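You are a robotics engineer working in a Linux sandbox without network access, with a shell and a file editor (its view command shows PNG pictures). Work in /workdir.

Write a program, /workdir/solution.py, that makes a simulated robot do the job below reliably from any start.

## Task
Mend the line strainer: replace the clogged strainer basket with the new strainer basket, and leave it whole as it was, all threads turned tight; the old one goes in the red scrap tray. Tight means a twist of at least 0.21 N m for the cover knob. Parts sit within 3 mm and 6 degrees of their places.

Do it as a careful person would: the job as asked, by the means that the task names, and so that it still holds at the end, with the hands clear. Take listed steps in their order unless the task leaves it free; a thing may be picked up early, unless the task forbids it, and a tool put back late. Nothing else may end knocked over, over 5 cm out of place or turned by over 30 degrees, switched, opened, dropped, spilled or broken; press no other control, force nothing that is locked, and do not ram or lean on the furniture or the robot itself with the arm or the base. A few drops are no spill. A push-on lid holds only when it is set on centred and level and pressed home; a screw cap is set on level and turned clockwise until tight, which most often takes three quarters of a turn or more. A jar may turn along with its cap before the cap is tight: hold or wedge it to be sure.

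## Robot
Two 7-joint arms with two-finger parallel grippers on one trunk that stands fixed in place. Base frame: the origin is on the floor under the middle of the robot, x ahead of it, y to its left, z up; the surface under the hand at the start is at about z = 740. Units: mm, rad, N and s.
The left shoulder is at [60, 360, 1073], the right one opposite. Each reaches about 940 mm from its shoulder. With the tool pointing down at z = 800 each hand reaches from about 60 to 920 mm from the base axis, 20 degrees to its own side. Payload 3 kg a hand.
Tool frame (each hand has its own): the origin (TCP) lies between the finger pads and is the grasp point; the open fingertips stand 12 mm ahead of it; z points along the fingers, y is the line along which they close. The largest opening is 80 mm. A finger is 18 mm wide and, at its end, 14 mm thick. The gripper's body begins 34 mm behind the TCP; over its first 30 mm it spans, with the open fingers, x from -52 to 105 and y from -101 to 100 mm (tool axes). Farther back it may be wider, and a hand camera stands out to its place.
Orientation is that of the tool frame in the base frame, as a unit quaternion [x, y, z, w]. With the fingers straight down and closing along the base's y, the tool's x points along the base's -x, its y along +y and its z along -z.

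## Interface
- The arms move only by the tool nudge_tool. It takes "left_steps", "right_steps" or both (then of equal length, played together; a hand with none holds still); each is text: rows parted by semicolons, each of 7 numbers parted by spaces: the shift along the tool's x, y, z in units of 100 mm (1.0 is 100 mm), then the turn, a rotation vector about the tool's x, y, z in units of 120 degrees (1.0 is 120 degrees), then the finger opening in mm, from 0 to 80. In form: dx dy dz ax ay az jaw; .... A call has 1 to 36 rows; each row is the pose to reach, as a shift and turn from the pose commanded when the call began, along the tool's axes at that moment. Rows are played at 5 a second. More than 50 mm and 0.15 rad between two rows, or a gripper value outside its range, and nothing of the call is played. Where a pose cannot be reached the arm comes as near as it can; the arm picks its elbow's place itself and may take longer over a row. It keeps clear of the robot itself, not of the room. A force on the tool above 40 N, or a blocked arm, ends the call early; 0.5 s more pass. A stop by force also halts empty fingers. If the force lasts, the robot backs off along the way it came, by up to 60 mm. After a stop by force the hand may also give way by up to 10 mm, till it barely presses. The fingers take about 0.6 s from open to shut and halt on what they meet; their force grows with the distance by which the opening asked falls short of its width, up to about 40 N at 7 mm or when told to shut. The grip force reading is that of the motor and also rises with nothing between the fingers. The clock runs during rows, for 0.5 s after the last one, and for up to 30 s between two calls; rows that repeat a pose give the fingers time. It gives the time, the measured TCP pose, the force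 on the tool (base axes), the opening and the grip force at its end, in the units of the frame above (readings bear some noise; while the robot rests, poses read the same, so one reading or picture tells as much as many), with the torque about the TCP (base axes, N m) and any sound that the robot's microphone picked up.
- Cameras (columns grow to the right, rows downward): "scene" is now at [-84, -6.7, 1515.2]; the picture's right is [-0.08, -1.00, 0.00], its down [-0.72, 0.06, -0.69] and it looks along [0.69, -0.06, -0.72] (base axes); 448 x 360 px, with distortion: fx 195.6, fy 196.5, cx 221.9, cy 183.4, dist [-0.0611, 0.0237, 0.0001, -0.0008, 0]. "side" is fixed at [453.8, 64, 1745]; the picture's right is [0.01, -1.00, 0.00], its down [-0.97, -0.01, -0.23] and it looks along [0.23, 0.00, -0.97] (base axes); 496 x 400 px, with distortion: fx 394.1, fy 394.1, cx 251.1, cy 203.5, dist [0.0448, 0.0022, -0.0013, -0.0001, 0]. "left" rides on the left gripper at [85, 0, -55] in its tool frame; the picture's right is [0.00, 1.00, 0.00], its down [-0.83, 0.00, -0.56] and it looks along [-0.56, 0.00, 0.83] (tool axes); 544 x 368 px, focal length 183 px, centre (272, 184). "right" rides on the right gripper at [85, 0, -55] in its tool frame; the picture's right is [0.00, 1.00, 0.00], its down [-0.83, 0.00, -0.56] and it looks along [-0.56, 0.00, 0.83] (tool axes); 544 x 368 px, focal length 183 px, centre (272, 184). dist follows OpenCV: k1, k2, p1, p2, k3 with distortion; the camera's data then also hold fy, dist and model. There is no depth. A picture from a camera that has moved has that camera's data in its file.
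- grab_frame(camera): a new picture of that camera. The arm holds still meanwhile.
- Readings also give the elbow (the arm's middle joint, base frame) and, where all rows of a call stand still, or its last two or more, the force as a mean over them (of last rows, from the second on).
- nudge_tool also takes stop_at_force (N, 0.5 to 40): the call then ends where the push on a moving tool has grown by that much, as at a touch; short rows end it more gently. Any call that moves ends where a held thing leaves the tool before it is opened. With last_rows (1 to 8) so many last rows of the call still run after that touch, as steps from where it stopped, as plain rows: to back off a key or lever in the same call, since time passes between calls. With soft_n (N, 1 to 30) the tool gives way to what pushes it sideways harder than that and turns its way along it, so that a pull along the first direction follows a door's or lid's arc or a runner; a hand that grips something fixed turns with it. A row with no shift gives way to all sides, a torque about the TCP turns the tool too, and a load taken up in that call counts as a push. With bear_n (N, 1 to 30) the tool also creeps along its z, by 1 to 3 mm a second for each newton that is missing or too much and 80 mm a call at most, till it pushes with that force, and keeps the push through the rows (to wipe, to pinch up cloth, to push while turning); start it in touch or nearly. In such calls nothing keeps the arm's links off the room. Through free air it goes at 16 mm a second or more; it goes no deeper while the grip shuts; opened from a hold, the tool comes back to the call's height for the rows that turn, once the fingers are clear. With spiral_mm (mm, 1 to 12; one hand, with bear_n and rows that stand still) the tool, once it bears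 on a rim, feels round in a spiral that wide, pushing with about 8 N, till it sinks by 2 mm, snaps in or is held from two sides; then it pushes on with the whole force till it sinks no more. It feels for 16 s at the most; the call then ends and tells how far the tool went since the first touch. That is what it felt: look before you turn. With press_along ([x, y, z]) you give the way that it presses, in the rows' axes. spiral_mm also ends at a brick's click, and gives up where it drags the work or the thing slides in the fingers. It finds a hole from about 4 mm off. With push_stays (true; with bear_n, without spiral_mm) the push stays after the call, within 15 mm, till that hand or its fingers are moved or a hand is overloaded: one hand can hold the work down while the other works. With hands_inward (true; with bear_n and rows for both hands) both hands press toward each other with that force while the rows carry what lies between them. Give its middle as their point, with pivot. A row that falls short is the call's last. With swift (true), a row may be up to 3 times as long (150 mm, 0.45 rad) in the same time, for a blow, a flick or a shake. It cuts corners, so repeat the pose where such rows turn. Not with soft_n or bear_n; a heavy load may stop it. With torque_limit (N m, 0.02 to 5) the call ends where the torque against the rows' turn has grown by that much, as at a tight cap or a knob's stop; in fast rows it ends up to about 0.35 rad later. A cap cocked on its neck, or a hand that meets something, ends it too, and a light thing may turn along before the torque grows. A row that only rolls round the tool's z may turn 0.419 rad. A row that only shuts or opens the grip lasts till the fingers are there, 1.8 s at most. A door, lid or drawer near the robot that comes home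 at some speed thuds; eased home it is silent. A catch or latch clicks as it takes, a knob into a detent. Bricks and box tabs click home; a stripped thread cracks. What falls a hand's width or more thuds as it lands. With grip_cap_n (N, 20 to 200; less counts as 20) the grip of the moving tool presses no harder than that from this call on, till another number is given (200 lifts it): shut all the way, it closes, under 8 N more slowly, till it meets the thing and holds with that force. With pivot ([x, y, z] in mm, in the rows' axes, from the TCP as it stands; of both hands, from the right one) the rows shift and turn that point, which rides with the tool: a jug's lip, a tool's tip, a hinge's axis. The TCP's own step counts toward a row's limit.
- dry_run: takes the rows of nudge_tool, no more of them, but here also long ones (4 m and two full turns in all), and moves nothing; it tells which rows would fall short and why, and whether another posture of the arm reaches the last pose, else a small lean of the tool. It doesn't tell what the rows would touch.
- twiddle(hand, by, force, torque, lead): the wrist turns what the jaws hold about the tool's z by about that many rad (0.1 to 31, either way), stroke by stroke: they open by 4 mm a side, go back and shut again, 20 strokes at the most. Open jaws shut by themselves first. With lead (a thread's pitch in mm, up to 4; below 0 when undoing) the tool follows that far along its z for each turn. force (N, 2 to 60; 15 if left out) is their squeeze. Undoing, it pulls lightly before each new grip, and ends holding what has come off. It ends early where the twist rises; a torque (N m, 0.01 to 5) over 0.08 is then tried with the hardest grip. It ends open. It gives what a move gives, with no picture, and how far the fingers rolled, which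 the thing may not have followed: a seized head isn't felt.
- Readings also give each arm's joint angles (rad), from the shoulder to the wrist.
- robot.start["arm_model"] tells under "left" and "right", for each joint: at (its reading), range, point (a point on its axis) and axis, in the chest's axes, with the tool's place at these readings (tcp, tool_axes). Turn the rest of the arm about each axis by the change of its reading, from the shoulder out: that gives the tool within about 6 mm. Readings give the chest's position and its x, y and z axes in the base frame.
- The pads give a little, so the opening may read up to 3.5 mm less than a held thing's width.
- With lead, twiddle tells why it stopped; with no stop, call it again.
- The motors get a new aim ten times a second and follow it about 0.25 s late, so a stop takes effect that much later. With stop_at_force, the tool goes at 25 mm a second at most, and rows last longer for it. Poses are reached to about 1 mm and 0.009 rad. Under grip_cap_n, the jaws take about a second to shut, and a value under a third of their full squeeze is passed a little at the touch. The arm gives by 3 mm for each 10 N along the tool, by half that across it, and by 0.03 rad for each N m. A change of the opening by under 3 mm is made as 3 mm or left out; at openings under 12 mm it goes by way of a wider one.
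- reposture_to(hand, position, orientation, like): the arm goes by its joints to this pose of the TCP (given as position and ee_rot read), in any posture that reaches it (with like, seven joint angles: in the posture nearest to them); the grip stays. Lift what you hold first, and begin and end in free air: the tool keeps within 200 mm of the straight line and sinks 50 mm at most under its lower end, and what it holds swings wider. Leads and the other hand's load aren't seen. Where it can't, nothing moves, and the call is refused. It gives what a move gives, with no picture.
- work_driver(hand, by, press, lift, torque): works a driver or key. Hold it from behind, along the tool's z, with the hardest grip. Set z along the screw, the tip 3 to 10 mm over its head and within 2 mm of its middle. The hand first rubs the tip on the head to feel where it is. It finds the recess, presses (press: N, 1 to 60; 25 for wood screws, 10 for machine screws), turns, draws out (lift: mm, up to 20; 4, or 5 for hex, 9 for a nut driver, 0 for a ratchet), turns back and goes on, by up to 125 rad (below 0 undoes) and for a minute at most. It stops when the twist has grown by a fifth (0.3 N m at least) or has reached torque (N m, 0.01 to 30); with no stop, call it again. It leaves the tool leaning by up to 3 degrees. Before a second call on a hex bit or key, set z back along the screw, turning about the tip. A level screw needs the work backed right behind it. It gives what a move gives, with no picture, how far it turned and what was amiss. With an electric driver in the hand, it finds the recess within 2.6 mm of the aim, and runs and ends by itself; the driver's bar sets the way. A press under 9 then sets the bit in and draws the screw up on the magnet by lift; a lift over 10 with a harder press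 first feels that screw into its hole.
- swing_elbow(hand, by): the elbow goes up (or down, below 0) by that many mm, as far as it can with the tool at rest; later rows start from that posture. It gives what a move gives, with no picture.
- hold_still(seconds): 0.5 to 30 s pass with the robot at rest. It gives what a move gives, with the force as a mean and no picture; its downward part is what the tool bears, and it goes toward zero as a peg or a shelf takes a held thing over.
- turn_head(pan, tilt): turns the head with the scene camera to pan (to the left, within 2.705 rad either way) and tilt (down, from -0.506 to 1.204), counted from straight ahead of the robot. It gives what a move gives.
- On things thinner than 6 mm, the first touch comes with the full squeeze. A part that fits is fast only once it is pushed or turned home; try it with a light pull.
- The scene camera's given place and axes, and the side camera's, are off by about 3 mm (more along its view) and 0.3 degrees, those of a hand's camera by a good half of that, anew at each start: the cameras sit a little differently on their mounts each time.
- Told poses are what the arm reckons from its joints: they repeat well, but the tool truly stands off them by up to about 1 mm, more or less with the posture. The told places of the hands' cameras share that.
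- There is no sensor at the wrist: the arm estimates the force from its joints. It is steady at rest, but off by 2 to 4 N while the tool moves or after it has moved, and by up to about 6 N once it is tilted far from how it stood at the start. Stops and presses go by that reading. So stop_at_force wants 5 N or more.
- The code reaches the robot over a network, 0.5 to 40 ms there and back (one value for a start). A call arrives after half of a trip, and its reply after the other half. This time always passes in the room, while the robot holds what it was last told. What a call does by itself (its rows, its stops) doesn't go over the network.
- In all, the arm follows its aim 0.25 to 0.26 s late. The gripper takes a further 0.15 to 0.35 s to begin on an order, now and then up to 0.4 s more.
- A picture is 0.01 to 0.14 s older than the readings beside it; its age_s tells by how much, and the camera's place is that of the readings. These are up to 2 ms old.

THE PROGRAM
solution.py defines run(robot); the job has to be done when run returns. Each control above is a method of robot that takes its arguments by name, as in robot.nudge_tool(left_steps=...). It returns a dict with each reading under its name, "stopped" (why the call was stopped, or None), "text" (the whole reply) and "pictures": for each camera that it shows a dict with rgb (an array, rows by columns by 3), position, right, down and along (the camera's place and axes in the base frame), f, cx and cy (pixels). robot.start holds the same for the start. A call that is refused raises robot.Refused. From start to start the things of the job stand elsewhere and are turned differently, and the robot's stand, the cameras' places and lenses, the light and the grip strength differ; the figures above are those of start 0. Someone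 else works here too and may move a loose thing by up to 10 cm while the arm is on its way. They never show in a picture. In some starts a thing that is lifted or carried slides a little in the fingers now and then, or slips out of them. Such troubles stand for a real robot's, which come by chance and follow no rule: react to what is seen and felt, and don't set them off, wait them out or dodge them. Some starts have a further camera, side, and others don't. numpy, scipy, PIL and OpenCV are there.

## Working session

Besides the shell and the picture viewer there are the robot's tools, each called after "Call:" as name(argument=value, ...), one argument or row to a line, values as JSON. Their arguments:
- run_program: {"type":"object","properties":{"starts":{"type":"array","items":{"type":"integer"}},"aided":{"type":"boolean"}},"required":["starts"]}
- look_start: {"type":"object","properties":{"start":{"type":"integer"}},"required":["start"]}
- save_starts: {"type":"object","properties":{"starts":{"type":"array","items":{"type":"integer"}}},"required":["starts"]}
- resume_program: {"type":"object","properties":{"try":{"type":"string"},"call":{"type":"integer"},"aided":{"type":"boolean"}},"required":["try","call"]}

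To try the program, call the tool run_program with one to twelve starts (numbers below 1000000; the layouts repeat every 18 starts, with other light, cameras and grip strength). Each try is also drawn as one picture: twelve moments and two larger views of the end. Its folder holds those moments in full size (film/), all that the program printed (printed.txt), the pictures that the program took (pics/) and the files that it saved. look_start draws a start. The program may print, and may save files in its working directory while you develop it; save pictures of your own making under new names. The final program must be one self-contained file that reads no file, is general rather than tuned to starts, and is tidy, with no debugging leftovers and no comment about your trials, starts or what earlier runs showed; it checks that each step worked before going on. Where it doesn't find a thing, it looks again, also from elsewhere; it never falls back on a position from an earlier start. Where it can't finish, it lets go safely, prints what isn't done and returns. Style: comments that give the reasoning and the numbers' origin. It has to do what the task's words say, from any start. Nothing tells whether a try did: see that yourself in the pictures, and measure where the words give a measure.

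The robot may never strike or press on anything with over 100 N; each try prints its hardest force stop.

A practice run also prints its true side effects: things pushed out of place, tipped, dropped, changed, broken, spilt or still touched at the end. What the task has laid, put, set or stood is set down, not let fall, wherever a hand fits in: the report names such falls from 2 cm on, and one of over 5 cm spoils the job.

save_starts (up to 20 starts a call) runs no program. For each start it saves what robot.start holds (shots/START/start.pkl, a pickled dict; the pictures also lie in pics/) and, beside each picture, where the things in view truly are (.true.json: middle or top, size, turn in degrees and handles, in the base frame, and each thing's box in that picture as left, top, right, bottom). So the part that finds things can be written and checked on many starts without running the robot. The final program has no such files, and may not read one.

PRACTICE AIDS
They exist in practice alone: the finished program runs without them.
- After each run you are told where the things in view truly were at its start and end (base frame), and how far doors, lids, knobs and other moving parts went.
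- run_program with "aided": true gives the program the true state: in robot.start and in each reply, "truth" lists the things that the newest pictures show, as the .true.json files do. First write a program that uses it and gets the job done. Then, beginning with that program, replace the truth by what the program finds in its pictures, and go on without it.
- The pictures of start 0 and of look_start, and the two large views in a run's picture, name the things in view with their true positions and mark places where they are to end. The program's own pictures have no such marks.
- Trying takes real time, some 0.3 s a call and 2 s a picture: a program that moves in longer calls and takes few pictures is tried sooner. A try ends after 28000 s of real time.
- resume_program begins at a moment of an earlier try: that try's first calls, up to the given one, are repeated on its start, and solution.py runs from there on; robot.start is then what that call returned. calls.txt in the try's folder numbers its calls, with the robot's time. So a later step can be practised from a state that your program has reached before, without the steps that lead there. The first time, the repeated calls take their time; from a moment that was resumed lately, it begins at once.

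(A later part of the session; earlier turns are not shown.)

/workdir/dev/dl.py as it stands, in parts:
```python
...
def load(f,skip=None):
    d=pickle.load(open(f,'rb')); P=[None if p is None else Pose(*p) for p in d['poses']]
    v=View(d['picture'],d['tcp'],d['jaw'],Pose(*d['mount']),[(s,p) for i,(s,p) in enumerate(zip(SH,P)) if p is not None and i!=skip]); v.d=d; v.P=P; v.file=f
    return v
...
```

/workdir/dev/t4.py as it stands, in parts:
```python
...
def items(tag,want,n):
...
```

```bash
cd /workdir && cat dev/p4_arm.py dev/j1.py
```

```text
# ---------------------------------------------------------------------------
# Moving an arm
# ---------------------------------------------------------------------------

DOWN = np.diag([-1.0, 1.0, -1.0])   # fingers down, camera on the side of -x
FINGERTIP = 12.0
TOUCH = 6.0    # N; the force reading is off by up to 4 N while the arm moves


class Trouble(Exception):
    """A step did not work."""


class Dropped(Trouble):
    """What the hand held has left it."""


def tilt_of(axes):
    """The least rotation that takes fingers that point straight down to these."""
    axis = np.cross(-UP, axes[:, 2])
    return unit(axis) * math.atan2(np.linalg.norm(axis), -axes[2, 2])


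class Arm:
    """One arm. Its `roll` is the hand's turn about the fingers, anticlockwise from
    above, and 0 with the camera toward the shoulder: the last joint alone sets it."""

    def __init__(self, robot, readings, name):
        self.robot, self.readings, self.name = robot, readings, name
        self.side = 1 if name == "left" else -1
        model = robot.start["arm_model"][name]
        self.shoulder = np.add(readings["chest position"], model["point"][0] @ np.array(readings["chest axes"]))
        low, high = sorted(self.side * np.array(model["range"][6]))
        self.rolls = low + 0.15, high - 0.15   # at the joint's very end the hand drifts off its place
        self.jaw = min(80.0, float(self.read("grip_width")))
        self.mount = MOUNT
        self.load = self.in_hand = None

    def read(self, what):
        return np.array(self.readings[f"{self.name}_{what}"], float)

    @property
    def pose(self):
        return Pose(self.read("position"), Rotation.from_quat(self.read("ee_rot")).as_matrix())

    def bearing(self, p):
        return math.atan2(p[1] - self.shoulder[1], p[0] - self.shoulder[0])

    def at(self, p, roll=0.0, lean=0.0):
        """The hand at p, its fingers leaning away from the shoulder by `lean`."""
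        return Pose(p, turn(UP * self.bearing(p)) @ turn([0, -lean, 0]) @ turn(UP * roll) @ DOWN)

    def roll_of(self, pose):
        middle = np.mean(self.rolls)
        upright = Pose(pose.p, turn(-tilt_of(pose.R)) @ pose.R @ DOWN)
        return wrap(upright.yaw - self.bearing(pose.p) - middle) + middle

    def reaches(self, pose):
        """From the arm's model: the wrist lies 207 mm behind the TCP and 88 mm toward
        the shoulder; stretched out it is 719 mm from the shoulder."""
        along = pose.R[:, 2]
        back = self.shoulder - pose.p
        wrist = pose.p - 207 * along + 88 * unit(back - along * (back @ along))
        return np.linalg.norm(wrist - self.shoulder) < 708 and self.rolls[0] <= self.roll_of(pose) <= self.rolls[1]

    def play(self, rows, **feel):
        """Play (shift, rotation vector) rows; gives why they were stopped, if they were."""
        text = "; ".join(" ".join(f"{v:.5f}" for v in (*np.divide(shift, 100), *np.divide(spin, 2 * math.pi / 3), self.jaw))
                         for shift, spin in rows)
        reply = self.robot.nudge_tool(**{f"{self.name}_steps": text}, **feel)
        self.readings.update(reply)
        if self.load is not None:
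            self.load.pose = self.pose @ self.in_hand
            if self.read("grip_width") < self.load.width - 6:
                part, self.load = self.load, None
                raise Dropped(f"the {part.name} left the fingers")
        return reply["stopped"]

    def move(self, goal, step=40.0, rest=0, **feel):
        """Go straight to a pose, turning the way that the last joint allows."""
        while True:
            here = self.pose
            a, b = (np.r_[q.p, tilt_of(q.R), self.roll_of(q)] for q in (here, goal))
            swing = np.linalg.norm((b - a)[3:6]) + abs(b[6] - a[6] + self.bearing(goal.p) - self.bearing(here.p))
            count = int(max(np.linalg.norm(goal.p - here.p) / step, swing / 0.12)) + 1
            rows = []
            for i in range(1, min(count, 32) + 1):
                v = a + (b - a) * i / count
                axes = turn(v[3:6]) @ turn(UP * (v[6] + self.bearing(v))) @ DOWN
                rows.append((here.local(v[:3]), Rotation.from_matrix(here.R.T @ axes).as_rotvec()))
            stopped = self.play(rows + rows[-1:] * rest, **feel)
            if stopped or count <= 32:
                return stopped

    def go(self, goal, step=40.0, within=1.5):
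        """A move through free air, made good until it ends `within` so many mm."""
        for _ in range(4):
            stopped = self.move(goal, step, rest=2)
            if stopped:
                raise Trouble(f"the {self.name} arm was stopped on its way: {stopped}")
            off = goal.inverse() @ self.pose
            miss = np.linalg.norm(off.p) + 60 * np.linalg.norm(Rotation.from_matrix(off.R).as_rotvec())
            if miss < within:
                return
        if miss > 3:
            raise Trouble(f"the {self.name} arm falls {miss:.0f} mm short")

    def feel(self, shift, force=TOUCH):
        """Shift the hand slowly; tells whether it met something."""
        return self.move(self.pose.moved(shift), step=5, rest=1, stop_at_force=force) is not None

    def spin(self, angle, step=0.4, rest=0, **feel):
        """Roll about the fingers, anticlockwise from above; gives why it stopped, if it did."""
        count = int(abs(angle) / step) + 1
        rows = [(np.zeros(3), -UP * angle * i / count) for i in range(1, count + 1)]
        return self.play(rows + rows[-1:] * rest, **feel)

    def set_jaw(self, jaw):
        self.jaw = jaw
        self.play([(np.zeros(3), np.zeros(3))])
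        return float(self.read("grip_width"))

# first aided job, for collecting data only
import pickle
np.set_printoptions(precision=1,suppress=True,linewidth=200)
class Tap:
    def __init__(s,robot): s.r=robot; s.start=robot.start; s.Refused=robot.Refused; s.truth=robot.start.get('truth'); s.n=0; s.t=0; s.log=open('log.txt','w')
    def __getattr__(s,name):
        def f(**k):
            o=getattr(s.r,name)(**k); s.n+=1
            if o.get('truth'): s.truth=o['truth']
            s.t=o.get('t',s.t)
            extra=[l for l in o['text'].split('\n') if not l.startswith(('left_','right_','chest','head','t:'))]
            h='left' if 'left_steps' in k else 'right'
            if name=='nudge_tool':
                s.log.write('%d t%.1f %s %s p%s F%s T%s w%s q7 %s %s\n'%(s.n,s.t,h,{a:b for a,b in k.items() if 'steps' not in a},o[h+'_position'],o[h+'_force'],o[h+'_torque'],o[h+'_grip_width'],o[h+'_joint angles'][6],extra))
            s.log.write('      '+' '.join('%s%s y%d t%d'%(t['name'][:3]+t['name'][-3:],[int(c) for c in t['centre']],t['yaw'],t['tilt']) for t in s.truth if 'centre' in t)+'\n'); s.log.flush()
            return o
        return f
class Job:
    def __init__(s,robot):
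        s.robot=robot; s.readings=dict(robot.start)
        s.arms=[Arm(robot,s.readings,n) for n in ('left','right')]
        s.housing=Part('strainer housing',housing_shape()); s.tray=Part('red scrap tray',tray_shape())
        s.cover=Part('strainer cover',cover_shape(),26,33.8,48)
        s.knobs=[Part('cover knob',knob_shape(),14,31,40) for _ in range(2)]
        s.old=Part('clogged strainer basket',basket_shape(),91,13.3,34); s.new=Part('new strainer basket',basket_shape(),91,13.3,34)
        s.parts=[s.housing,s.tray,s.cover,*s.knobs,s.old,s.new]; s.k=0; s.arm=None
    def true(s,part):
        c=[t for t in s.robot.truth if t['name']==part.name and 'centre' in t]
        if not c: return None
        if len(c)>1 or part.name=='cover knob':
            c.sort(key=lambda t:np.linalg.norm(np.array(t['centre'][:2])-part.pose.p[:2]))
        t=c[0]; part.tilt=t['tilt']
        return standing(t['centre'][:2]+[t['foot_top_z'][0]],math.radians(t['yaw']))
    def look(s,arm,tag=''):
        o=s.robot.grab_frame(camera=arm.name); pic=dict(o['pictures'][arm.name])
        s.k+=1
        pickle.dump(dict(picture=pic,hand=arm.name,tcp=arm.pose.p,jaw=float(arm.read('grip_width')),truth=s.robot.truth,mount=(arm.mount.p,arm.mount.R),
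            poses=[None if p.pose is None else (p.pose.p,p.pose.R) for p in s.parts],load=None if arm.load is None else s.parts.index(arm.load),call=s.robot.n),open('%03d_%s.pkl'%(s.k,tag),'wb'))
        return View(pic,arm.pose.p,float(arm.read('grip_width')),arm.mount,[(p.shape,p.pose) for p in s.parts if p.pose is not None])
    def use(s,arm):
        if s.arm is not arm:
            for o in s.arms:
                if o is not arm:
                    o.go(o.pose.moved(UP*max(0,950-o.pose.p[2])),within=9); o.go(o.at([450,o.side*430,1000]),within=9)
        s.arm=arm
    def travel(s,arm,goal):
        s.use(arm); hang=12 if arm.load is None else max(12,arm.load.grip)
        z=max(TABLE+ (118 if hang>50 else 130)+hang+30,goal.p[2]); here=arm.pose
        if np.linalg.norm((goal.p-here.p)[:2])>12:
            if here.p[2]<z-3: arm.go(here.moved(UP*(z-here.p[2])),step=25,within=5)
            arm.go(goal.moved(UP*(z-goal.p[2])),within=5)
        arm.go(goal,step=25,within=1.2)
    def locate(s,part,views,tag):
        t=s.true(part)
        if t is None: t=part.pose
        free=[3,3,1,0,0,0.03 if part in (s.housing,s.cover,s.tray) else 0]
        p,share=fit(part.shape,t,views,free)
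        d=p.p-t.p; print('   %s %s fit-truth'%(tag,part.name),d,'yaw %.2f'%(57.3*wrap(p.yaw-t.yaw)),'share %.2f'%share, 'MOVED %s'%(t.p-part.pose.p) if np.linalg.norm((t.p-part.pose.p)[:2])>3 else '')
        if part is s.cover: p=standing(p.p,part.pose.yaw+wrap(p.yaw-part.pose.yaw,math.pi))
        part.pose=p if np.linalg.norm(d)<2.5 else t
    def close_in(s,part,arm,hover,tag,two=True,also=()):
        for i in range(4):
            goal=hover(); s.travel(arm,goal); views=[s.look(arm,tag)]; s.locate(part,views,tag)
            if np.linalg.norm(hover().p-goal.p)<5: break
        if two:
            r=arm.roll_of(arm.pose); a=math.pi if r+math.pi<arm.rolls[1] else -math.pi
            arm.spin(a,rest=3); views.append(s.look(arm,tag+'b')); s.locate(part,views,tag+'2')
        return views
    def grip(s,arm,part):
        f=arm.read('force'); w=arm.set_jaw(0); print('   grip',part.name,w,arm.read('finger_force'),'dF',(arm.read('force')-f)@arm.pose.R)
        if abs(w-part.width)>3: raise Trouble('missed '+part.name)
    def hold(s,arm,part):
        arm.load=part; arm.in_hand=arm.pose.inverse()@part.pose
    def release(s,arm):
        part,arm.load=arm.load,None; arm.set_jaw(part.jaw); arm.go(arm.pose.moved(UP*(part.height-part.grip+22)),step=15,within=5)
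    def check_hand(s,arm,tag):
        part=arm.load; v=s.look(arm,tag); before=part.pose
        t=s.true(part); g=v.tool@arm.in_hand
        if t is not None and abs(t.p[2]-g.p[2])>2: g=g.moved(UP*(t.p[2]-g.p[2])); print('SLID',part.name,t.p[2]-before.p[2],part.tilt)
        p,share=fit(part.shape,g,[v],[2,.5,1,.02,.1,.03 if part is s.cover else 0],axes=v.tool.R,pivot=v.tool.p)
        ih=v.tool.inverse()@p; t=s.true(part)
        print('   hand',tag,part.name,'shift',ih.p-arm.in_hand.p,'rot',57.3*Rotation.from_matrix(ih.R@arm.in_hand.R.T).as_rotvec(),'share %.2f'%share,'truth-belief',None if t is None else (t.p-before.p,part.tilt))
        if g.p[2]<before.p[2]-2: arm.in_hand=ih; part.pose=p
    def take(s,part,arm,lean=0,roll=0,two=False):
        s.use(arm); arm.set_jaw(part.jaw)
        if part is s.cover:
            ori=lambda p:min([Pose(p,turn(UP*(part.pose.yaw+k*math.pi/2))@DOWN) for k in (1,-1)],key=lambda q:abs(arm.roll_of(q)))
        else: ori=lambda p:arm.at(p,roll,lean)
        s.close_in(part,arm,lambda:ori(part.pose([0,0,part.height+22])),'take',two)
        if two: arm.spin(arm.roll_of(ori(arm.pose.p))-arm.roll_of(arm.pose))
        goal=ori(part.pose([0,0,part.grip+(part in s.knobs)])); arm.go(goal.moved(UP*(arm.pose.p[2]-goal.p[2])),within=1.2)
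        if arm.feel(goal.p-arm.pose.p): raise Trouble('met something')
        arm.go(goal,within=1.2); s.grip(arm,part); s.hold(arm,part); s.check_hand(arm,'gripped')
        arm.feel(UP*30,15)
    def put(s,arm,target,lean=0,clear=12,into=None):
        part=arm.load
        def hand():
            t=target()
            if part is s.cover: return t@arm.in_hand.inverse()
            q=arm.at(t([0,0,part.grip]),0,lean); return Pose(t.p-q.R@arm.in_hand.p,q.R)
        if into is not None:
            s.close_in(into,arm,lambda:hand().moved(UP*clear),'put',two=lean==0 and into is s.housing)
            if into is s.housing and lean==0: arm.spin(arm.roll_of(hand())-arm.roll_of(arm.pose))
        s.travel(arm,hand().moved(UP*clear)); s.check_hand(arm,'before put')
        if into is s.housing and part in s.knobs+[s.cover]: arm.go(hand().moved(UP*(TABLE+STUD_TOP+3-target().p[2])),within=.8)
        met=arm.feel(UP*(hand().p[2]-arm.pose.p[2]-5)); gap=arm.pose.p[2]-hand().p[2]
        print('   put',part.name,met,'gap %.1f'%gap,arm.read('force'))
        if gap>3:
            arm.play([(np.zeros(3),np.zeros(3))]*3,bear_n=8,spiral_mm=3); print('   spiral',part.name, 'gap %.1f'%(arm.pose.p[2]-hand().p[2]),arm.pose.p-hand().p)
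            arm.feel(UP*(hand().p[2]-arm.pose.p[2]-5)); print('   gap %.1f'%(arm.pose.p[2]-hand().p[2]))
        part.pose=standing(np.r_[part.pose.p[:2],target().p[2]],part.pose.yaw)
    def arm_for(s,*pts):
        for lean in np.radians([0,10,15,20,25,30,35]):
            c=[a for a in ([s.arm] if s.arm else [])+s.arms if all(a.reaches(a.at(p,0,lean)) for p in pts)]
            if c: return c[0],lean
        raise Trouble('out of reach')
    def stud(s,i,z): return s.housing.pose([STUD*(1-2*i),0,z])
    def spot(s,arm):
        for y in (330,420,510):
            for x in (470,560,650):
                p=np.array([x,arm.side*y,TABLE])
                if all(np.linalg.norm((q.pose.p-p)[:2])>(89 if q in s.knobs else 200 if q in(s.housing,s.tray) else 145) for q in s.parts if q is not arm.load): return p
    def strokes(s,arm,knob,sign,total,z0):
        lo,hi=arm.rolls; done=0; c=knob.pose.p.copy()
        while done<total:
            arm.load=None; arm.set_jaw(40); arm.spin((lo if sign>0 else hi)-arm.roll_of(arm.pose),rest=1)
            z=z0+sign*min(THREAD,done/2/math.pi)
            arm.go(arm.at([c[0],c[1],z+13.7],lo if sign>0 else hi),within=1.2); s.grip(arm,knob) if done==0 else arm.set_jaw(0)
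            r=arm.roll_of(arm.pose)
            st=arm.spin(sign*(hi-lo),**({} if sign>0 else dict(torque_limit=.3,step=.4 if done<30 else .16)))
            done+=abs(arm.roll_of(arm.pose)-r)
            if st: print('   stop at %.1f'%done,st[:40],arm.read('torque'))
            if st and sign<0 and done>30: break
        return done
    def unscrew(s,i):
        knob=s.knobs[i]; arm,_=s.arm_for(s.stud(i,160)); s.use(arm); arm.set_jaw(40)
        def hover():
            return arm.at(knob.pose([0,0,42]),arm.rolls[0]+math.pi)
        v=s.close_in(knob,arm,hover,'knob'); s.locate(s.housing,v,'knob')
        arm.feel(UP*-26); z0=knob.pose.p[2]; s.strokes(arm,knob,1,42,z0)
        knob.pose=standing(arm.pose.p-UP*13.7); s.hold(arm,knob); print('   lift',arm.feel(UP*22),arm.read('force')); s.check_hand(arm,'off')
        arm.spin(-arm.roll_of(arm.pose)); p=s.spot(arm); s.put(arm,lambda:standing(p)); s.release(arm)
    def screw(s,i):
        knob=s.knobs[i]; arm,_=s.arm_for(s.stud(i,160),knob.pose.p+UP*15); s.take(knob,arm,two=True)
        s.put(arm,lambda:standing(s.stud(i,RIM+COVER_PLATE+THREAD)),clear=28,into=s.housing)
        s.release(arm); return
        knob.pose=standing(s.stud(i,109)); done=s.strokes(arm,knob,-1,50,knob.pose.p[2])
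        T=[]
        for k in range(10):
            if arm.roll_of(arm.pose)<arm.rolls[0]+.05: break
            arm.spin(-.04); T.append(arm.read('torque')[2])
        print('   screwed %.1f'%done,np.round(T,2).tolist())
        knob.pose=standing(s.stud(i,103)); arm.load=knob; s.release(arm)
    def run(s):
        for a in s.arms:
            v=View(s.robot.start['pictures'][a.name],a.pose.p,a.jaw,MOUNT); a.mount,ag=calibrate([v]); print('mount',MOUNT.local(a.mount.p),ag)
        for p in (s.cover,s.tray,s.new): p.pose=s.true(p)
        s.housing.pose=s.cover.pose.moved(-UP*RIM); s.old.pose=s.housing.pose.moved(UP*BASKET_SEAT)
        for i in (0,1): s.knobs[i].pose=standing(s.stud(i,103))
        for i in (1,0): print('unscrew',i,s.robot.t); s.unscrew(i)
        print('cover off'); arm,_=s.arm_for(s.housing.pose([0,0,160])); s.take(s.cover,arm); p=s.spot(arm); yaw=s.cover.pose.yaw; s.put(arm,lambda:standing(p,yaw)); s.release(arm)
        print('old'); arm,lean=s.arm_for(s.housing.pose([0,0,223]),s.tray.pose([0,0,223])); s.take(s.old,arm,lean,two=lean==0)
        s.put(arm,lambda:standing(s.tray.pose([0,0,TRAY_FLOOR])),lean,clear=50,into=s.tray); s.release(arm)
        print('new'); s.arm=None; arm,lean=s.arm_for(s.housing.pose([0,0,223]),s.new.pose([0,0,223])); s.take(s.new,arm,lean,two=lean==0)
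        s.put(arm,lambda:standing(s.housing.pose([0,0,BASKET_SEAT])),lean,clear=RIM-BASKET_SEAT+24,into=s.housing); s.release(arm)
        print('cover on'); arm,_=s.arm_for(s.housing.pose([0,0,160]),s.cover.pose.p+UP*26); s.take(s.cover,arm,two=True)
        s.put(arm,lambda:standing(s.housing.pose([0,0,RIM]),s.housing.pose.yaw),clear=44,into=s.housing); s.release(arm)
        for i in (1,0): print('screw',i,s.robot.t); s.screw(i)
        for a in s.arms: a.go(a.pose.moved(UP*60),within=30)
def run(robot):
    import sys,builtins
    out=open('out.txt','w')
    def pr(*a):
        t=' '.join(map(str,a)); out.write(t+'\n'); out.flush()
        if 'TROUBLE' in t or 'MOVED' in t or 'spiral' in t or 'SLID' in t: builtins.print(t)
    globals()['print']=pr
    job=Job(Tap(robot))
    try: job.run()
    except Trouble as e:
        print('TROUBLE',e,'call',job.robot.n,job.readings['stopped'])
        a=job.arm; job.robot.hold_still(seconds=3); job.look(a,'trouble')
        try: a.go(a.at(np.r_[a.pose.p[:2]-[40,0],1000]),within=30)
        except Trouble: pass
        job.look(a,'trouble'); print([(t['name'],t['centre'],t['yaw'],t['tilt']) for t in job.robot.truth if 'centre' in t])
```

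```bash
cd /workdir && cat dev/dl.py && cat vk.py mont.py lg.sh && ls shots/0 shots/0/pics && cat shots/0/pics/*right*.true.json | head -c 3000 && ls runs | head -80
```

```text
import pickle,sys,glob,time
from PIL import Image
for f in ('p0_head','p1_shape','p2_view','p3_parts'): exec(open(f'/workdir/dev/{f}.py').read())
np.set_printoptions(precision=2,suppress=True,linewidth=180)
NAMES=['strainer housing','red scrap tray','strainer cover','cover knob','cover knob','clogged strainer basket','new strainer basket']
SH=[housing_shape(),tray_shape(),cover_shape(),knob_shape(),knob_shape(),basket_shape(),basket_shape()]
def load(f,skip=None):
    d=pickle.load(open(f,'rb')); P=[None if p is None else Pose(*p) for p in d['poses']]
    v=View(d['picture'],d['tcp'],d['jaw'],Pose(*d['mount']),[(s,p) for i,(s,p) in enumerate(zip(SH,P)) if p is not None and i!=skip]); v.d=d; v.P=P; v.file=f
    return v
exec('def draw'+open('/workdir/dev/t_dims.py').read().split('def draw')[1].split('def knob')[0])
def pairs(tag):
    for f in sorted(glob.glob(f'/workdir/runs/01[234]_*/*_{tag}b.pkl')):
        n=int(f.split('/')[-1][:3]); yield f.replace('%03d_%sb'%(n,tag),'%03d_%s'%(n-1,tag)),f
def target(f):
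    d=pickle.load(open(f,'rb')); return int(np.argmin([np.linalg.norm(p[0][:2]-d['tcp'][:2])+0.3*abs(p[0][2]+SH[i].points[:,2].max()+22-d['tcp'][2]) if i>1 else 1e9 for i,p in enumerate(d['poses'])]))
import sys,pickle
from PIL import Image, ImageDraw
import numpy as np
out,cols,k,crop=sys.argv[1],int(sys.argv[2]),float(sys.argv[3]),sys.argv[4]
ims=[]
for f in sys.argv[5:]:
    d=pickle.load(open(f,'rb')); im=Image.fromarray((255*(d['picture']['rgb']/255.)**.7).astype(np.uint8))
    if crop!='-': im=im.crop(tuple(map(int,crop.split(','))))
    im=im.resize((int(im.width*k),int(im.height*k)),Image.LANCZOS)
    ImageDraw.Draw(im).text((2,2),f[-32:],fill=(255,255,0)); ims.append(im)
W,H=max(i.width for i in ims),max(i.height for i in ims)
M=Image.new('RGB',(W*cols,H*((len(ims)+cols-1)//cols)))
for i,im in enumerate(ims): M.paste(im,((i%cols)*W,(i//cols)*H))
M.save(out)
import sys
from PIL import Image, ImageDraw
# mont.py out cols scale crop files...
out,cols,k,crop=sys.argv[1],int(sys.argv[2]),float(sys.argv[3]),sys.argv[4]
ims=[]
for f in sys.argv[5:]:
    im=Image.open(f).convert('RGB')
    if crop!='-': im=im.crop(tuple(map(int,crop.split(','))))
    im=im.resize((int(im.width*k),int(im.height*k)),Image.LANCZOS)
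    ImageDraw.Draw(im).text((2,2),f[-28:],fill=(255,255,0)); ims.append(im)
W,H=max(i.width for i in ims),max(i.height for i in ims)
M=Image.new('RGB',(W*cols,H*((len(ims)+cols-1)//cols)))
for i,im in enumerate(ims): M.paste(im,((i%cols)*W,(i//cols)*H))
M.save(out)
#!/bin/bash
# lg.sh run from to [truth]
awk -v a=$2 -v b=$3 -v t=$4 '/^[0-9]/{on=($1>=a&&$1<=b); if(on)print; next} on&&t{print}' runs/$1/log.txt | sed -E 's/"(left|right) joints allow[^"]*",? ?//; s/.stops so far: [0-9]+, the hardest at [0-9]+ N.,? ?//; s/; the commanded pose is now the measured one//' | cut -c1-${5:-200}
shots/0:
pics
start.pkl

shots/0/pics:
000_left.json
000_left.png
000_left.true.json
000_right.json
000_right.png
000_right.true.json
000_scene.json
000_scene.png
000_scene.true.json
000_side.json
000_side.png
000_side.true.json
{"time_s": 0.0, "things": [{"name": "new strainer basket", "centre": [595.0, 159.0, 789.0], "size": [42.0, 42.0, 99.0], "yaw": 168.0, "tilt": 0, "foot_top_z": [740.0, 839.0], "box": [432, 104, 501, 140]}, {"name": "strainer cover", "centre": [720.0, 50.0, 853.0], "size": [142.0, 58.0, 34.0], "yaw": -90.0, "tilt": 0, "foot_top_z": [836.0, 870.0], "box": [349, 187, 429, 218]}, {"name": "cover knob", "centre": [720.0, 108.0, 852.0], "size": [32.0, 32.0, 18.0], "yaw": -90.0, "tilt": 0, "foot_top_z": [843.0, 861.0], "box": [415, 197, 440, 215]}, {"name": "cover knob", "centre": [720.0, -8.0, 852.0], "size": [32.0, 32.0, 18.0], "yaw": -90.0, "tilt": 0, "foot_top_z": [843.0, 861.0], "box": [350, 197, 372, 215]}, {"name": "red scrap tray", "top": [704.0, -138.0, 744.0], "size": [134.0, 114.0], "yaw": -111.0}, {"name": "red scrap tray", "centre": [704.0, -138.0, 755.0], "size": [150.0, 130.0, 30.0], "yaw": -111.0, "tilt": 0, "foot_top_z": [740.0, 770.0], "box": [243, 130, 330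, 204]}, {"name": "strainer housing", "centre": [720.0, 50.0, 799.0], "size": [150.0, 110.0, 118.0], "yaw": -90.0, "tilt": 0, "foot_top_z": [740.0, 858.0], "box": [330, 151, 429, 208]}]}002_start0
003_start0
004_start0
005_start0
006_start0
007_start0
008_start0
009_start0
010_start0
011_start1
012_start1
013_start2
013_start3
013_start4
013_start5
013_start6
013_start7
014_start10
014_start11
014_start12
014_start13
014_start14
014_start15
014_start16
014_start17
014_start18
014_start21
014_start8
014_start9
015_start9
016_start9
```

```bash
cd /workdir && python3 - <<'E'
import pickle,numpy as np
s=pickle.load(open('shots/0/start.pkl','rb'))
print(s.keys())
import json
print(json.dumps(s['arm_model'],default=lambda o:np.asarray(o).tolist()))
for k,v in s['pictures'].items(): print(k,{a:(b if a!='rgb' else b.shape) for a,b in v.items()})
E
```

```text
dict_keys(['stopped', 'text', 't', 'left_position', 'left_ee_rot', 'left_force', 'left_torque', 'left_grip_width', 'left_finger_force', 'left_joint angles', 'left_elbow', 'right_position', 'right_ee_rot', 'right_force', 'right_torque', 'right_grip_width', 'right_finger_force', 'right_joint angles', 'right_elbow', 'chest position', 'chest axes', 'head pan, tilt', 'pictures', 'arm_model'])
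{"left": {"at": [0.12147, 0.0843, 0.085, 2.04954, -0.00855, 1.00775, 0.21066], "range": [[-2.86234, 2.86234], [-1.72788, 1.72788], [-2.86234, 2.86234], [0.10472, 3.03687], [-2.86234, 2.86234], [-0.57596, 3.12414], [-3.64774, 2.07694]], "point": [[60.0, 360.0, 0.0], [60.0, 360.0, 0.0], [86.4, 356.8, 314.9], [166.9, 339.9, 308.0], [527.7, 263.5, 172.9], [527.7, 263.5, 172.9], [613.8, 245.1, 65.9]], "axis": [[0.0, 0.0, -1.0], [0.1211, 0.9926, 0.0], [-0.0836, 0.0102, -0.9964], [0.2046, 0.9788, -0.0071], [-0.8271, 0.1768, 0.5335], [0.2091, 0.9779, 0.0], [-0.0003, 0.0, 1.0]], "slides": [false, false, false, false, false, false, false], "tcp": [613.8, 245.1, -34.1], "tool_axes": [[-1.0, 0.0001, -0.0003], [0.0001, 1.0, 0.0], [0.0003, 0.0, -1.0]]}, "right": {"at": [0.2632, 0.08622, 0.09198, 2.03715, -0.00925, 1.0184, 0.35989], "range": [[-2.86234, 2.86234], [-1.72788, 1.72788], [-2.86234, 2.86234], [0.10472, 3.03687], [-2.86234, 2.86234], [-0.57596, 3.12414], [-3.64774, 2.07694]], "point": [[60.0, -360.0, 0.0], [60.0, -360.0, 0.0], [86.3, -352.9, 314.8], [163.3, -324.3, 307.7], [510.1, -194.7, 176.6], [510.1, -194.7, 176.6], [592.5, -163.7, 69.6]], "axis": [[0.0, 0.0, 1.0], [-0.2601, 0.9656, 0.0], [0.0832, 0.0224, 0.9963], [-0.3475, 0.9377, 0.0079], [0.7969, 0.2997, -0.5245], [-0.352, 0.936, 0.0], [0.0001, 0.0001, -1.0]], "slides": [false, false, false, false, false, false, false], "tcp": [592.5, -163.7, -30.4], "tool_axes": [[-1.0, 0.0001, -0.0001], [0.0001, 1.0, 0.0001], [0.0001, 0.0001, -1.0]]}}
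scene {'position': array([ -84. ,   -6.7, 1515.2]), 'right': array([-0.0833, -0.9965,  0.    ]), 'down': array([-0.7199,  0.0602, -0.6915]), 'along': array([ 0.6891, -0.0576, -0.7224]), 'f': 195.6, 'cx': 221.9, 'cy': 183.4, 'fy': 196.5, 'dist': array([-0.0611,  0.0237,  0.0001, -0.0008,  0.    ]), 'model': 'radial', 'age_s': 0.02, 'rgb': (360, 448, 3)}
right {'position': array([ 507.9, -164.2, 1097.2]), 'right': array([ 1.2e-03,  1.0e+00, -1.0e-04]), 'down': array([ 0.8263, -0.0009,  0.5631]), 'along': array([ 5.631e-01, -7.000e-04, -8.263e-01]), 'f': 182.7, 'cx': 272.0, 'cy': 184.0, 'age_s': 0.019, 'rgb': (368, 544, 3)}
left {'position': array([ 529. ,  246. , 1093.4]), 'right': array([ 7.e-04,  1.e+00, -2.e-04]), 'down': array([ 8.260e-01, -5.000e-04,  5.636e-01]), 'along': array([ 5.636e-01, -6.000e-04, -8.260e-01]), 'f': 182.7, 'cx': 272.0, 'cy': 184.0, 'age_s': 0.041, 'rgb': (368, 544, 3)}
side {'position': array([ 453.8,   64. , 1745. ]), 'right': array([ 0.0105, -0.9999,  0.    ]), 'down': array([-0.9738, -0.0103, -0.2271]), 'along': array([ 0.2271,  0.0024, -0.9739]), 'f': 394.1, 'cx': 251.1, 'cy': 203.5, 'fy': 394.1, 'dist': array([ 0.0448,  0.0022, -0.0013, -0.0001,  0.    ]), 'model': 'radial', 'age_s': 0.08, 'rgb': (400, 496, 3)}
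```

View /workdir/start0/pics/000_scene.png

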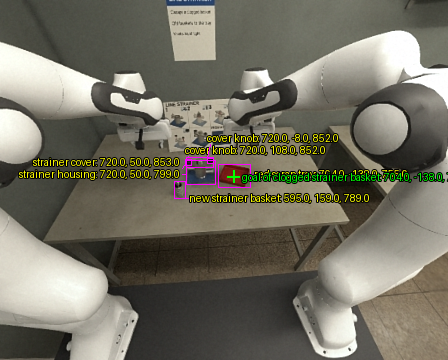

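View /workdir/start0/pics/000_left.png

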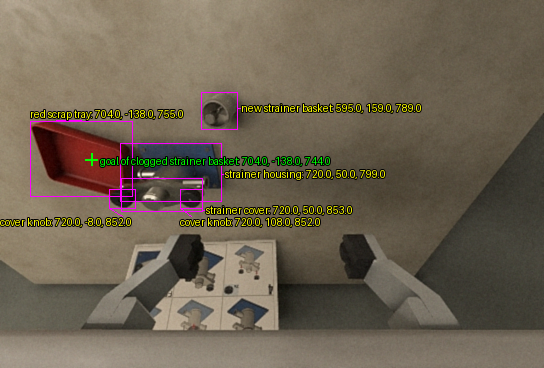

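```bash
cd /workdir && python3 mont.py v/a.png 4 0.85 - $(for i in 0 1 2 3 4 5 6 7 8 9; do echo shots/$i/pics/000_left.png shots/$i/pics/000_right.png; done)
```

```text
(no output)
```

View /workdir/v/a.png

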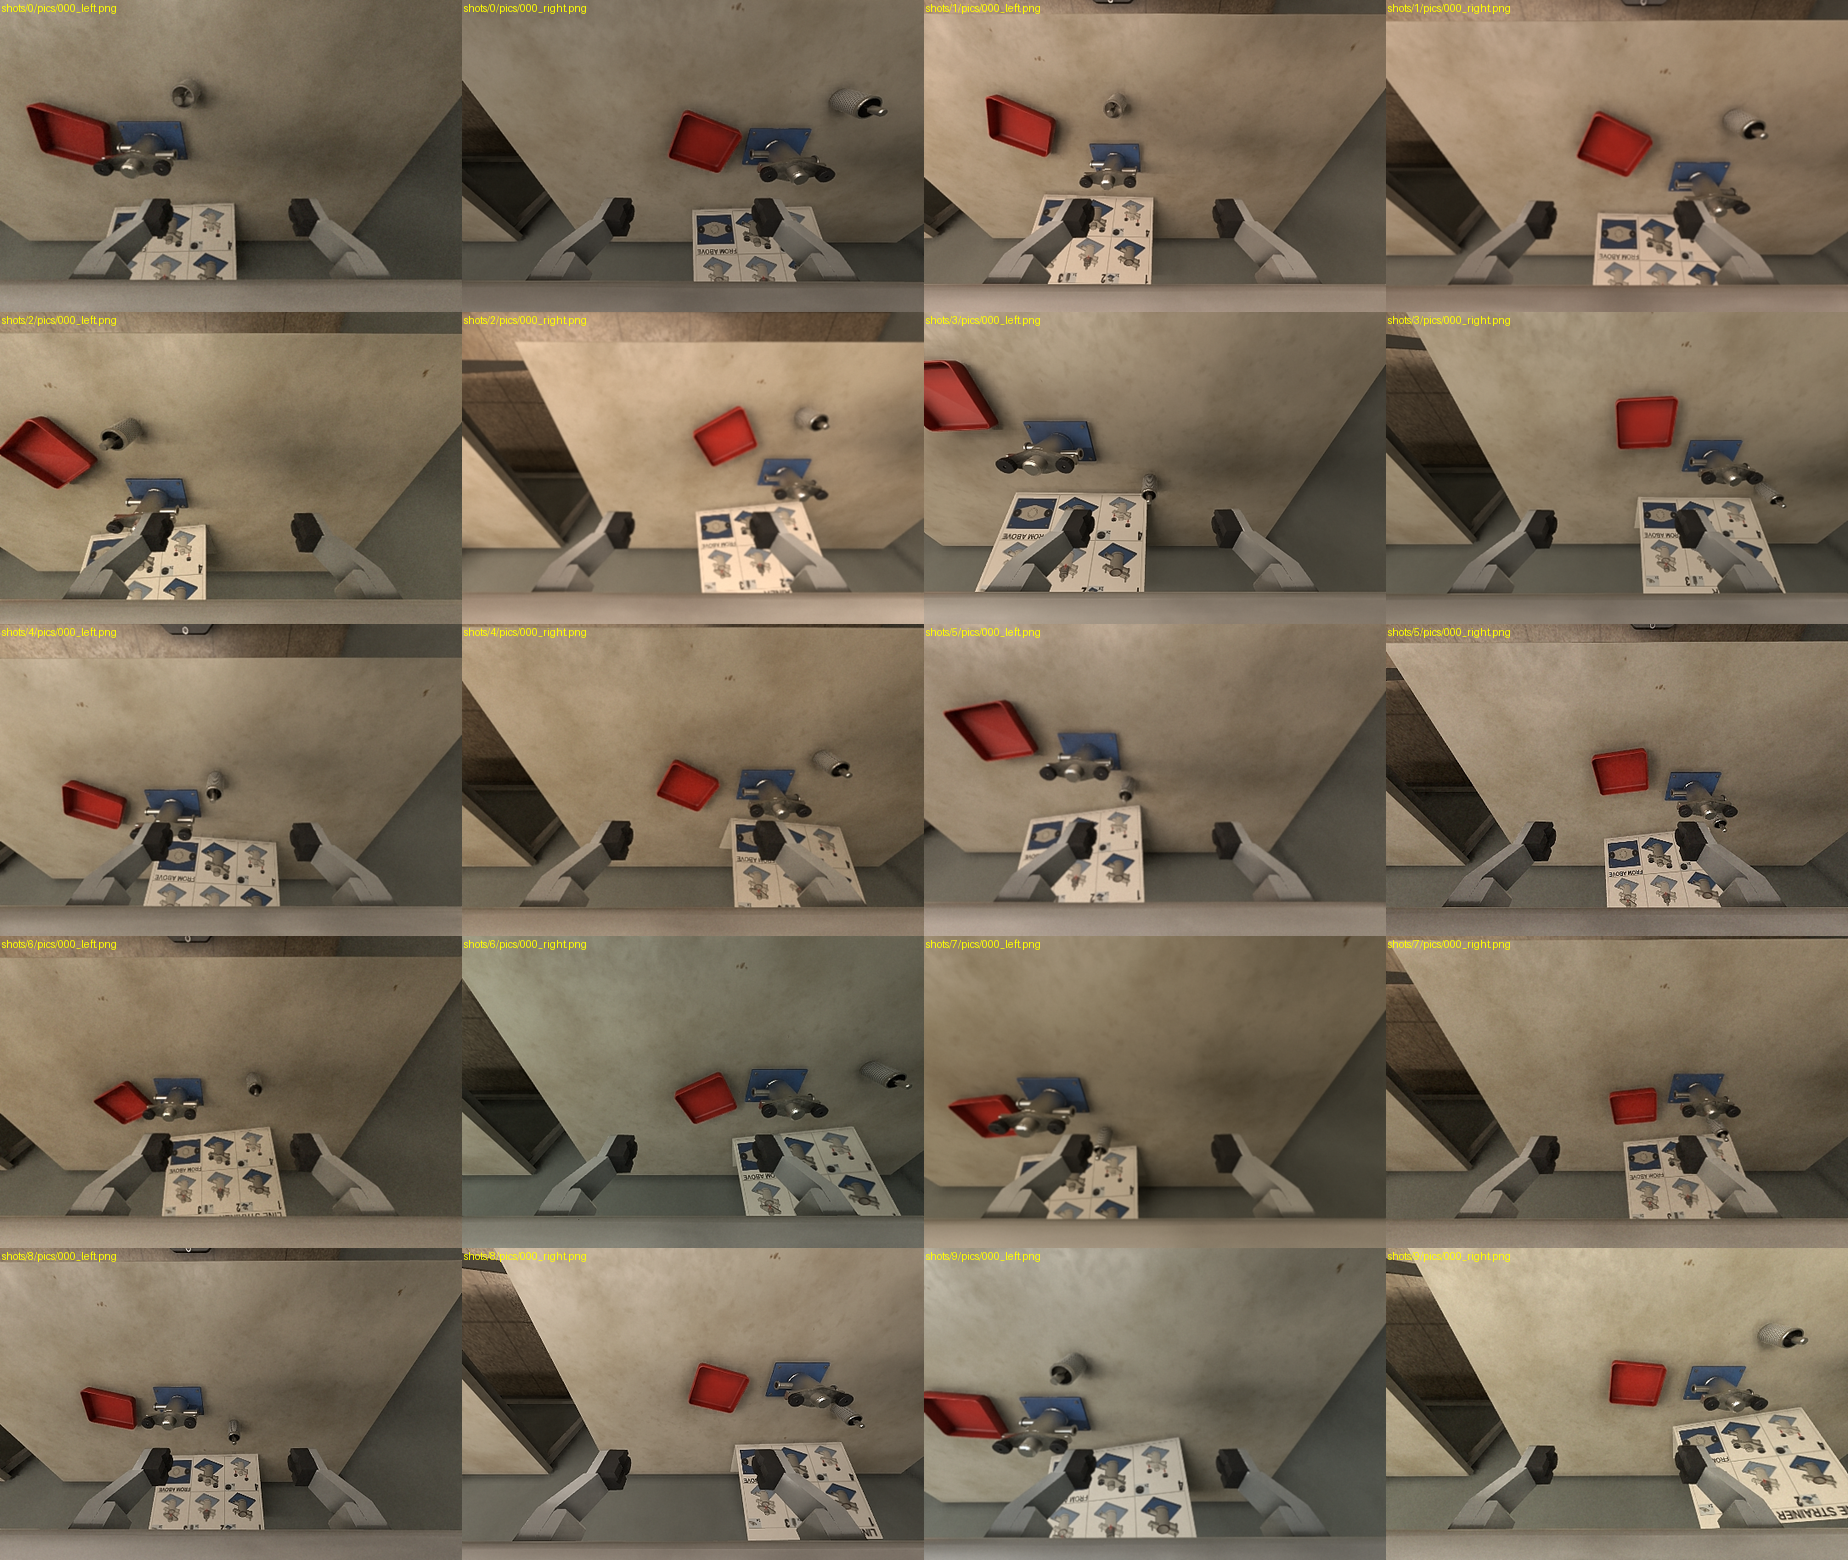

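```bash
cd /workdir && for d in runs/01[234]_*; do echo "$d: $(grep -hE 'TROUBLE|MOVED|SLID|spiral' $d/out.txt | cut -c1-110 | tr '\n' '|')"; done; grep -lE "40 N|force on the tool" runs/01[234]_*/log.txt | head
```

```text
runs/012_start1: 
runs/013_start2:    spiral ['chest axes: [[1.0, 0.0, 0.0001], [0.0, 1.0, 0.0001], [-0.0001, -0.0001, 1.0]]', 'head pan, tilt: [|
runs/013_start3:    spiral ['chest axes: [[1.0, 0.0, 0.0001], [0.0, 1.0, -0.0001], [-0.0001, 0.0001, 1.0]]', 'head pan, tilt: [|   spiral ['chest axes: [[1.0, 0.0, 0.0002], [0.0, 1.0, 0.0], [-0.0002, 0.0, 1.0]]', 'head pan, tilt: [-0.072,|   spiral ['head pan, tilt: [-0.072, 0.787]', 'stopped in row 3 (left hand): it sank and bears again, or is he|TROUBLE the left arm was stopped on its way: stopped in row 3 (left hand): the force on the tool passed its li|
runs/013_start4: 
runs/013_start5:    take strainer cover fit-truth [ 0.2  0.1 -0.3] yaw -0.49 share 0.87 MOVED [67.2 33.1  0. ]|   take cover knob fit-truth [ 0.5  0.2 -0.4] yaw 0.00 share 0.88 MOVED [-0.2  3.8  0. ]|
runs/013_start6:    spiral ['head pan, tilt: [0.099, 0.742]', 'stopped in row 3 (left hand): it sank and bears again, or is hel|
runs/013_start7:    take strainer cover fit-truth [ 0.3 -0.1 -0. ] yaw 0.01 share 0.88 MOVED [68.9 38.2  0. ]|
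runs/014_start10: SLID cover knob -2.6518700840691736 0|
runs/014_start11: TROUBLE the new strainer basket left the fingers call 190 stopped in row 13 (left hand): the held thing left t|
runs/014_start12: TROUBLE the strainer cover left the fingers call 205 stopped in row 4 (left hand): the held thing left the too|
runs/014_start13: 
runs/014_start14: TROUBLE the strainer cover left the fingers call 204 None|
runs/014_start15: TROUBLE the clogged strainer basket left the fingers call 157 stopped in row 8 (right hand): the held thing le|
runs/014_start16: 
runs/014_start17:    take strainer cover fit-truth [ 0.3 -1.4 -0.1] yaw 0.04 share 0.77 MOVED [32.6 58.   0. ]|
runs/014_start18: SLID clogged strainer basket -16.62089134528219 0|TROUBLE the new strainer basket left the fingers call 185 stopped in row 7 (left hand): the held thing left th|
runs/014_start21: SLID cover knob -2.0000273607502095 0|TROUBLE the strainer cover left the fingers call 135 stopped in row 5 (left hand): the held thing left the too|
runs/014_start8: SLID cover knob -4.226005916326926 1|
runs/014_start9: 
runs/012_start1/log.txt
runs/013_start2/log.txt
runs/013_start3/log.txt
runs/013_start4/log.txt
runs/013_start5/log.txt
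runs/013_start6/log.txt
runs/013_start7/log.txt
runs/014_start10/log.txt
runs/014_start11/log.txt
runs/014_start12/log.txtgrep: runs/012_start1/out.txt: No such file or directory
```

```bash
cd /workdir && cat dev/t_dims.py | sed -n '/def draw/,/def knob/p' | head -30; grep -h "stop at\|screwed" runs/012_start1/out.txt runs/013*/out.txt | head -30 | cut -c1-160
```

```text
def draw(v,items,k=4,half=(75,55),at=None):
    g=(255*(v.rgb/255.)**0.7).astype(np.uint8); im=cv2.resize(g,None,fx=k,fy=k,interpolation=cv2.INTER_CUBIC)
    for sh,po in items:
        P,n,kd=sh.edges(po,v); uv=v.project(po(P))[0]
        for q in uv: cv2.circle(im,tuple(((q+0.5)*k-0.5).round().astype(int)),1,(0,255,0),-1)
    c=v.project(np.array(at if at is not None else items[0][1](items[0][0].points.mean(0))))[0]
    im=np.pad(im,((600,600),(600,600),(0,0))); x,y=(c*k).astype(int)+600
    return im[y-half[1]*k:y+half[1]*k,x-half[0]*k:x+half[0]*k]
def dims(build,g,items,freedom,names=None):
    """items: [(pose,[views])]; alternate pose fits and shape steps"""
    g=np.array(g,float); poses=[p for p,_ in items]
    for reach in (3,3,2,2,1.5,1.5,1.5):
        sh=build(*g); J=[];O=[];W=[]; free=np.flatnonzero(freedom); nf=len(free)
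        alt=[build(*(g+0.02*np.eye(len(g))[i])) for i in range(len(g))]
        allp=lambda s:np.vstack([a[0] for a in s.solids+s.marks]); V=allp(sh)
        for k,(po,(_,vs)) in enumerate(zip(poses,items)):
            for v in vs:
                P,n,kd=sh.edges(po,v); off,c=v.find_edges(v.project(po(P))[0],n,kd,reach)
                D=np.linalg.norm(P[:,None]-V[None],axis=2); i=D.argmin(1)
                # second corner: the one most in line beyond P
                d1=unit(P-V[i]); cs=(unit(V[None]-P[:,None])*d1[:,None]).sum(2)-1e-5*D; j=cs.argmax(1)
                u=(D[np.arange(len(P)),i]/(D[np.arange(len(P)),i]+D[np.arange(len(P)),j]+1e-9))[:,None]
                mot=[(((allp(a)-V)[i]*(1-u)+(allp(a)-V)[j]*u)/0.02)@po.R.T for a in alt]
                mp=[np.eye(3)[q] if q<3 else np.cross(np.eye(3)[q-3],po(P)-po.p) for q in free]
                r=edge_rows(v,po(P),n,mot+mp); row=np.zeros((len(P),len(g)+nf*len(items))); row[:,:len(g)]=r[:,:len(g)]; row[:,len(g)+nf*k:len(g)+nf*(k+1)]=r[:,len(g):]
                J.append(row);O.append(off);W.append(np.clip(c/CONTRAST-.5,0,2)/2)
        J,O,W=np.vstack(J),np.concatenate(O),np.concatenate(W)
        st=robust_step(J,O,W,reach/2.5,np.r_[np.ones(len(g))*.5,np.tile(1/np.array(freedom,float)[free]**2,len(items))],0)
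        g+=st[:len(g)]
        for k in range(len(items)):grep: runs/012_start1/out.txt: No such file or directory
```

```bash
cd /workdir && n=$(grep -c '^[0-9]' runs/013_start3/log.txt); grep '^[0-9]' runs/013_start3/log.txt | tail -7 | sed -E 's/"(left|right) joints allow[^"]*",? ?//' | cut -c1-210; echo; for r in 013_start5 013_start7 014_start17; do awk '/^[0-9]/{l=$1" "$2" "$3" "$5$6$7$8} /strver/{match($0,/strver\[[^]]*\]/); s=substr($0,RSTART,RLENGTH); if(s!=p){print l, s}; p=s}' runs/$r/log.txt | sed -n '5,8p' | cut -c1-120; echo; done;  grep -h "stop at\|screwed" runs/013_start4/out.txt runs/013_start5/out.txt | cut -c1-160
```

```text
402 t604.9 left {} p[719.7, -9.0, 885.8] F[-3.3, 1.2, 2.6] T[0.01, -0.2, 0.02] w30.4 q7 0.065 []
403 t606.0 left {} p[719.3, -9.1, 885.7] F[-2.4, -0.2, 2.3] T[0.03, -0.24, 0.0] w30.4 q7 0.054 []
404 t607.1 left {} p[719.6, -9.1, 885.7] F[-4.2, 1.2, 4.5] T[0.01, -0.21, -0.02] w30.4 q7 0.063 []
406 t608.3 left {} p[720.5, -9.5, 885.5] F[-5.8, 3.8, 19.4] T[-0.04, -0.08, -0.01] w30.4 q7 0.051 []
407 t609.4 left {} p[720.9, -9.4, 882.7] F[-7.2, 4.3, 31.2] T[-0.11, -0.16, 0.03] w30.4 q7 0.063 []
408 t610.4 left {} p[722.7, -9.0, 881.7] F[-1.0, 1.0, 4.5] T[0.01, -0.02, 0.06] w31.0 q7 0.061 ['stops so far: 1, the hardest at 40 N', 'stopped in row 3 (left hand): the force on the tool passed its limit at 4
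411 t615.6 left {} p[682.1, -8.9, 998.7] F[-2.0, -0.1, -1.1] T[-0.25, -0.29, 0.06] w31.0 q7 0.056 ['stops so far: 1, the hardest at 40 N']

155 t242.8 left p[719.8,-8.7,861.2]F[-0.9, strver[721, 48, 853]
157 t247.7 left p[719.5,-7.9,861.5]F[0.4, strver[720, 48, 853]
163 t256.8 left p[719.4,-8.1,862.0]F[0.7, strver[721, 48, 853]
195 t299.4 left p[719.7,48.4,861.6]F[0.9, strver[720, 49, 853]

195 t313.6 left p[560.0,330.8,777.8]F[0.8, strver[560, 331, 768]
196 t314.7 left p[559.8,329.8,778.0]F[2.1, strver[560, 330, 768]
197 t315.9 left p[560.9,329.9,777.8]F[0.2, strver[561, 330, 768]
198 t317.0 left p[560.1,329.8,778.9]F[0.1, strver[560, 330, 769]

135 t241.4 left p[649.5,330.1,778.2]F[-1.4, strver[649, 331, 769]
137 t242.9 left 6.0}p[649.2,330.3,766.4] strver[649, 331, 757]
189 t322.1 left p[649.7,329.7,795.6]F[1.0, strver[682, 388, 757]
203 t340.6 left p[682.6,387.0,766.4]F[-1.2, strver[681, 388, 757]
```

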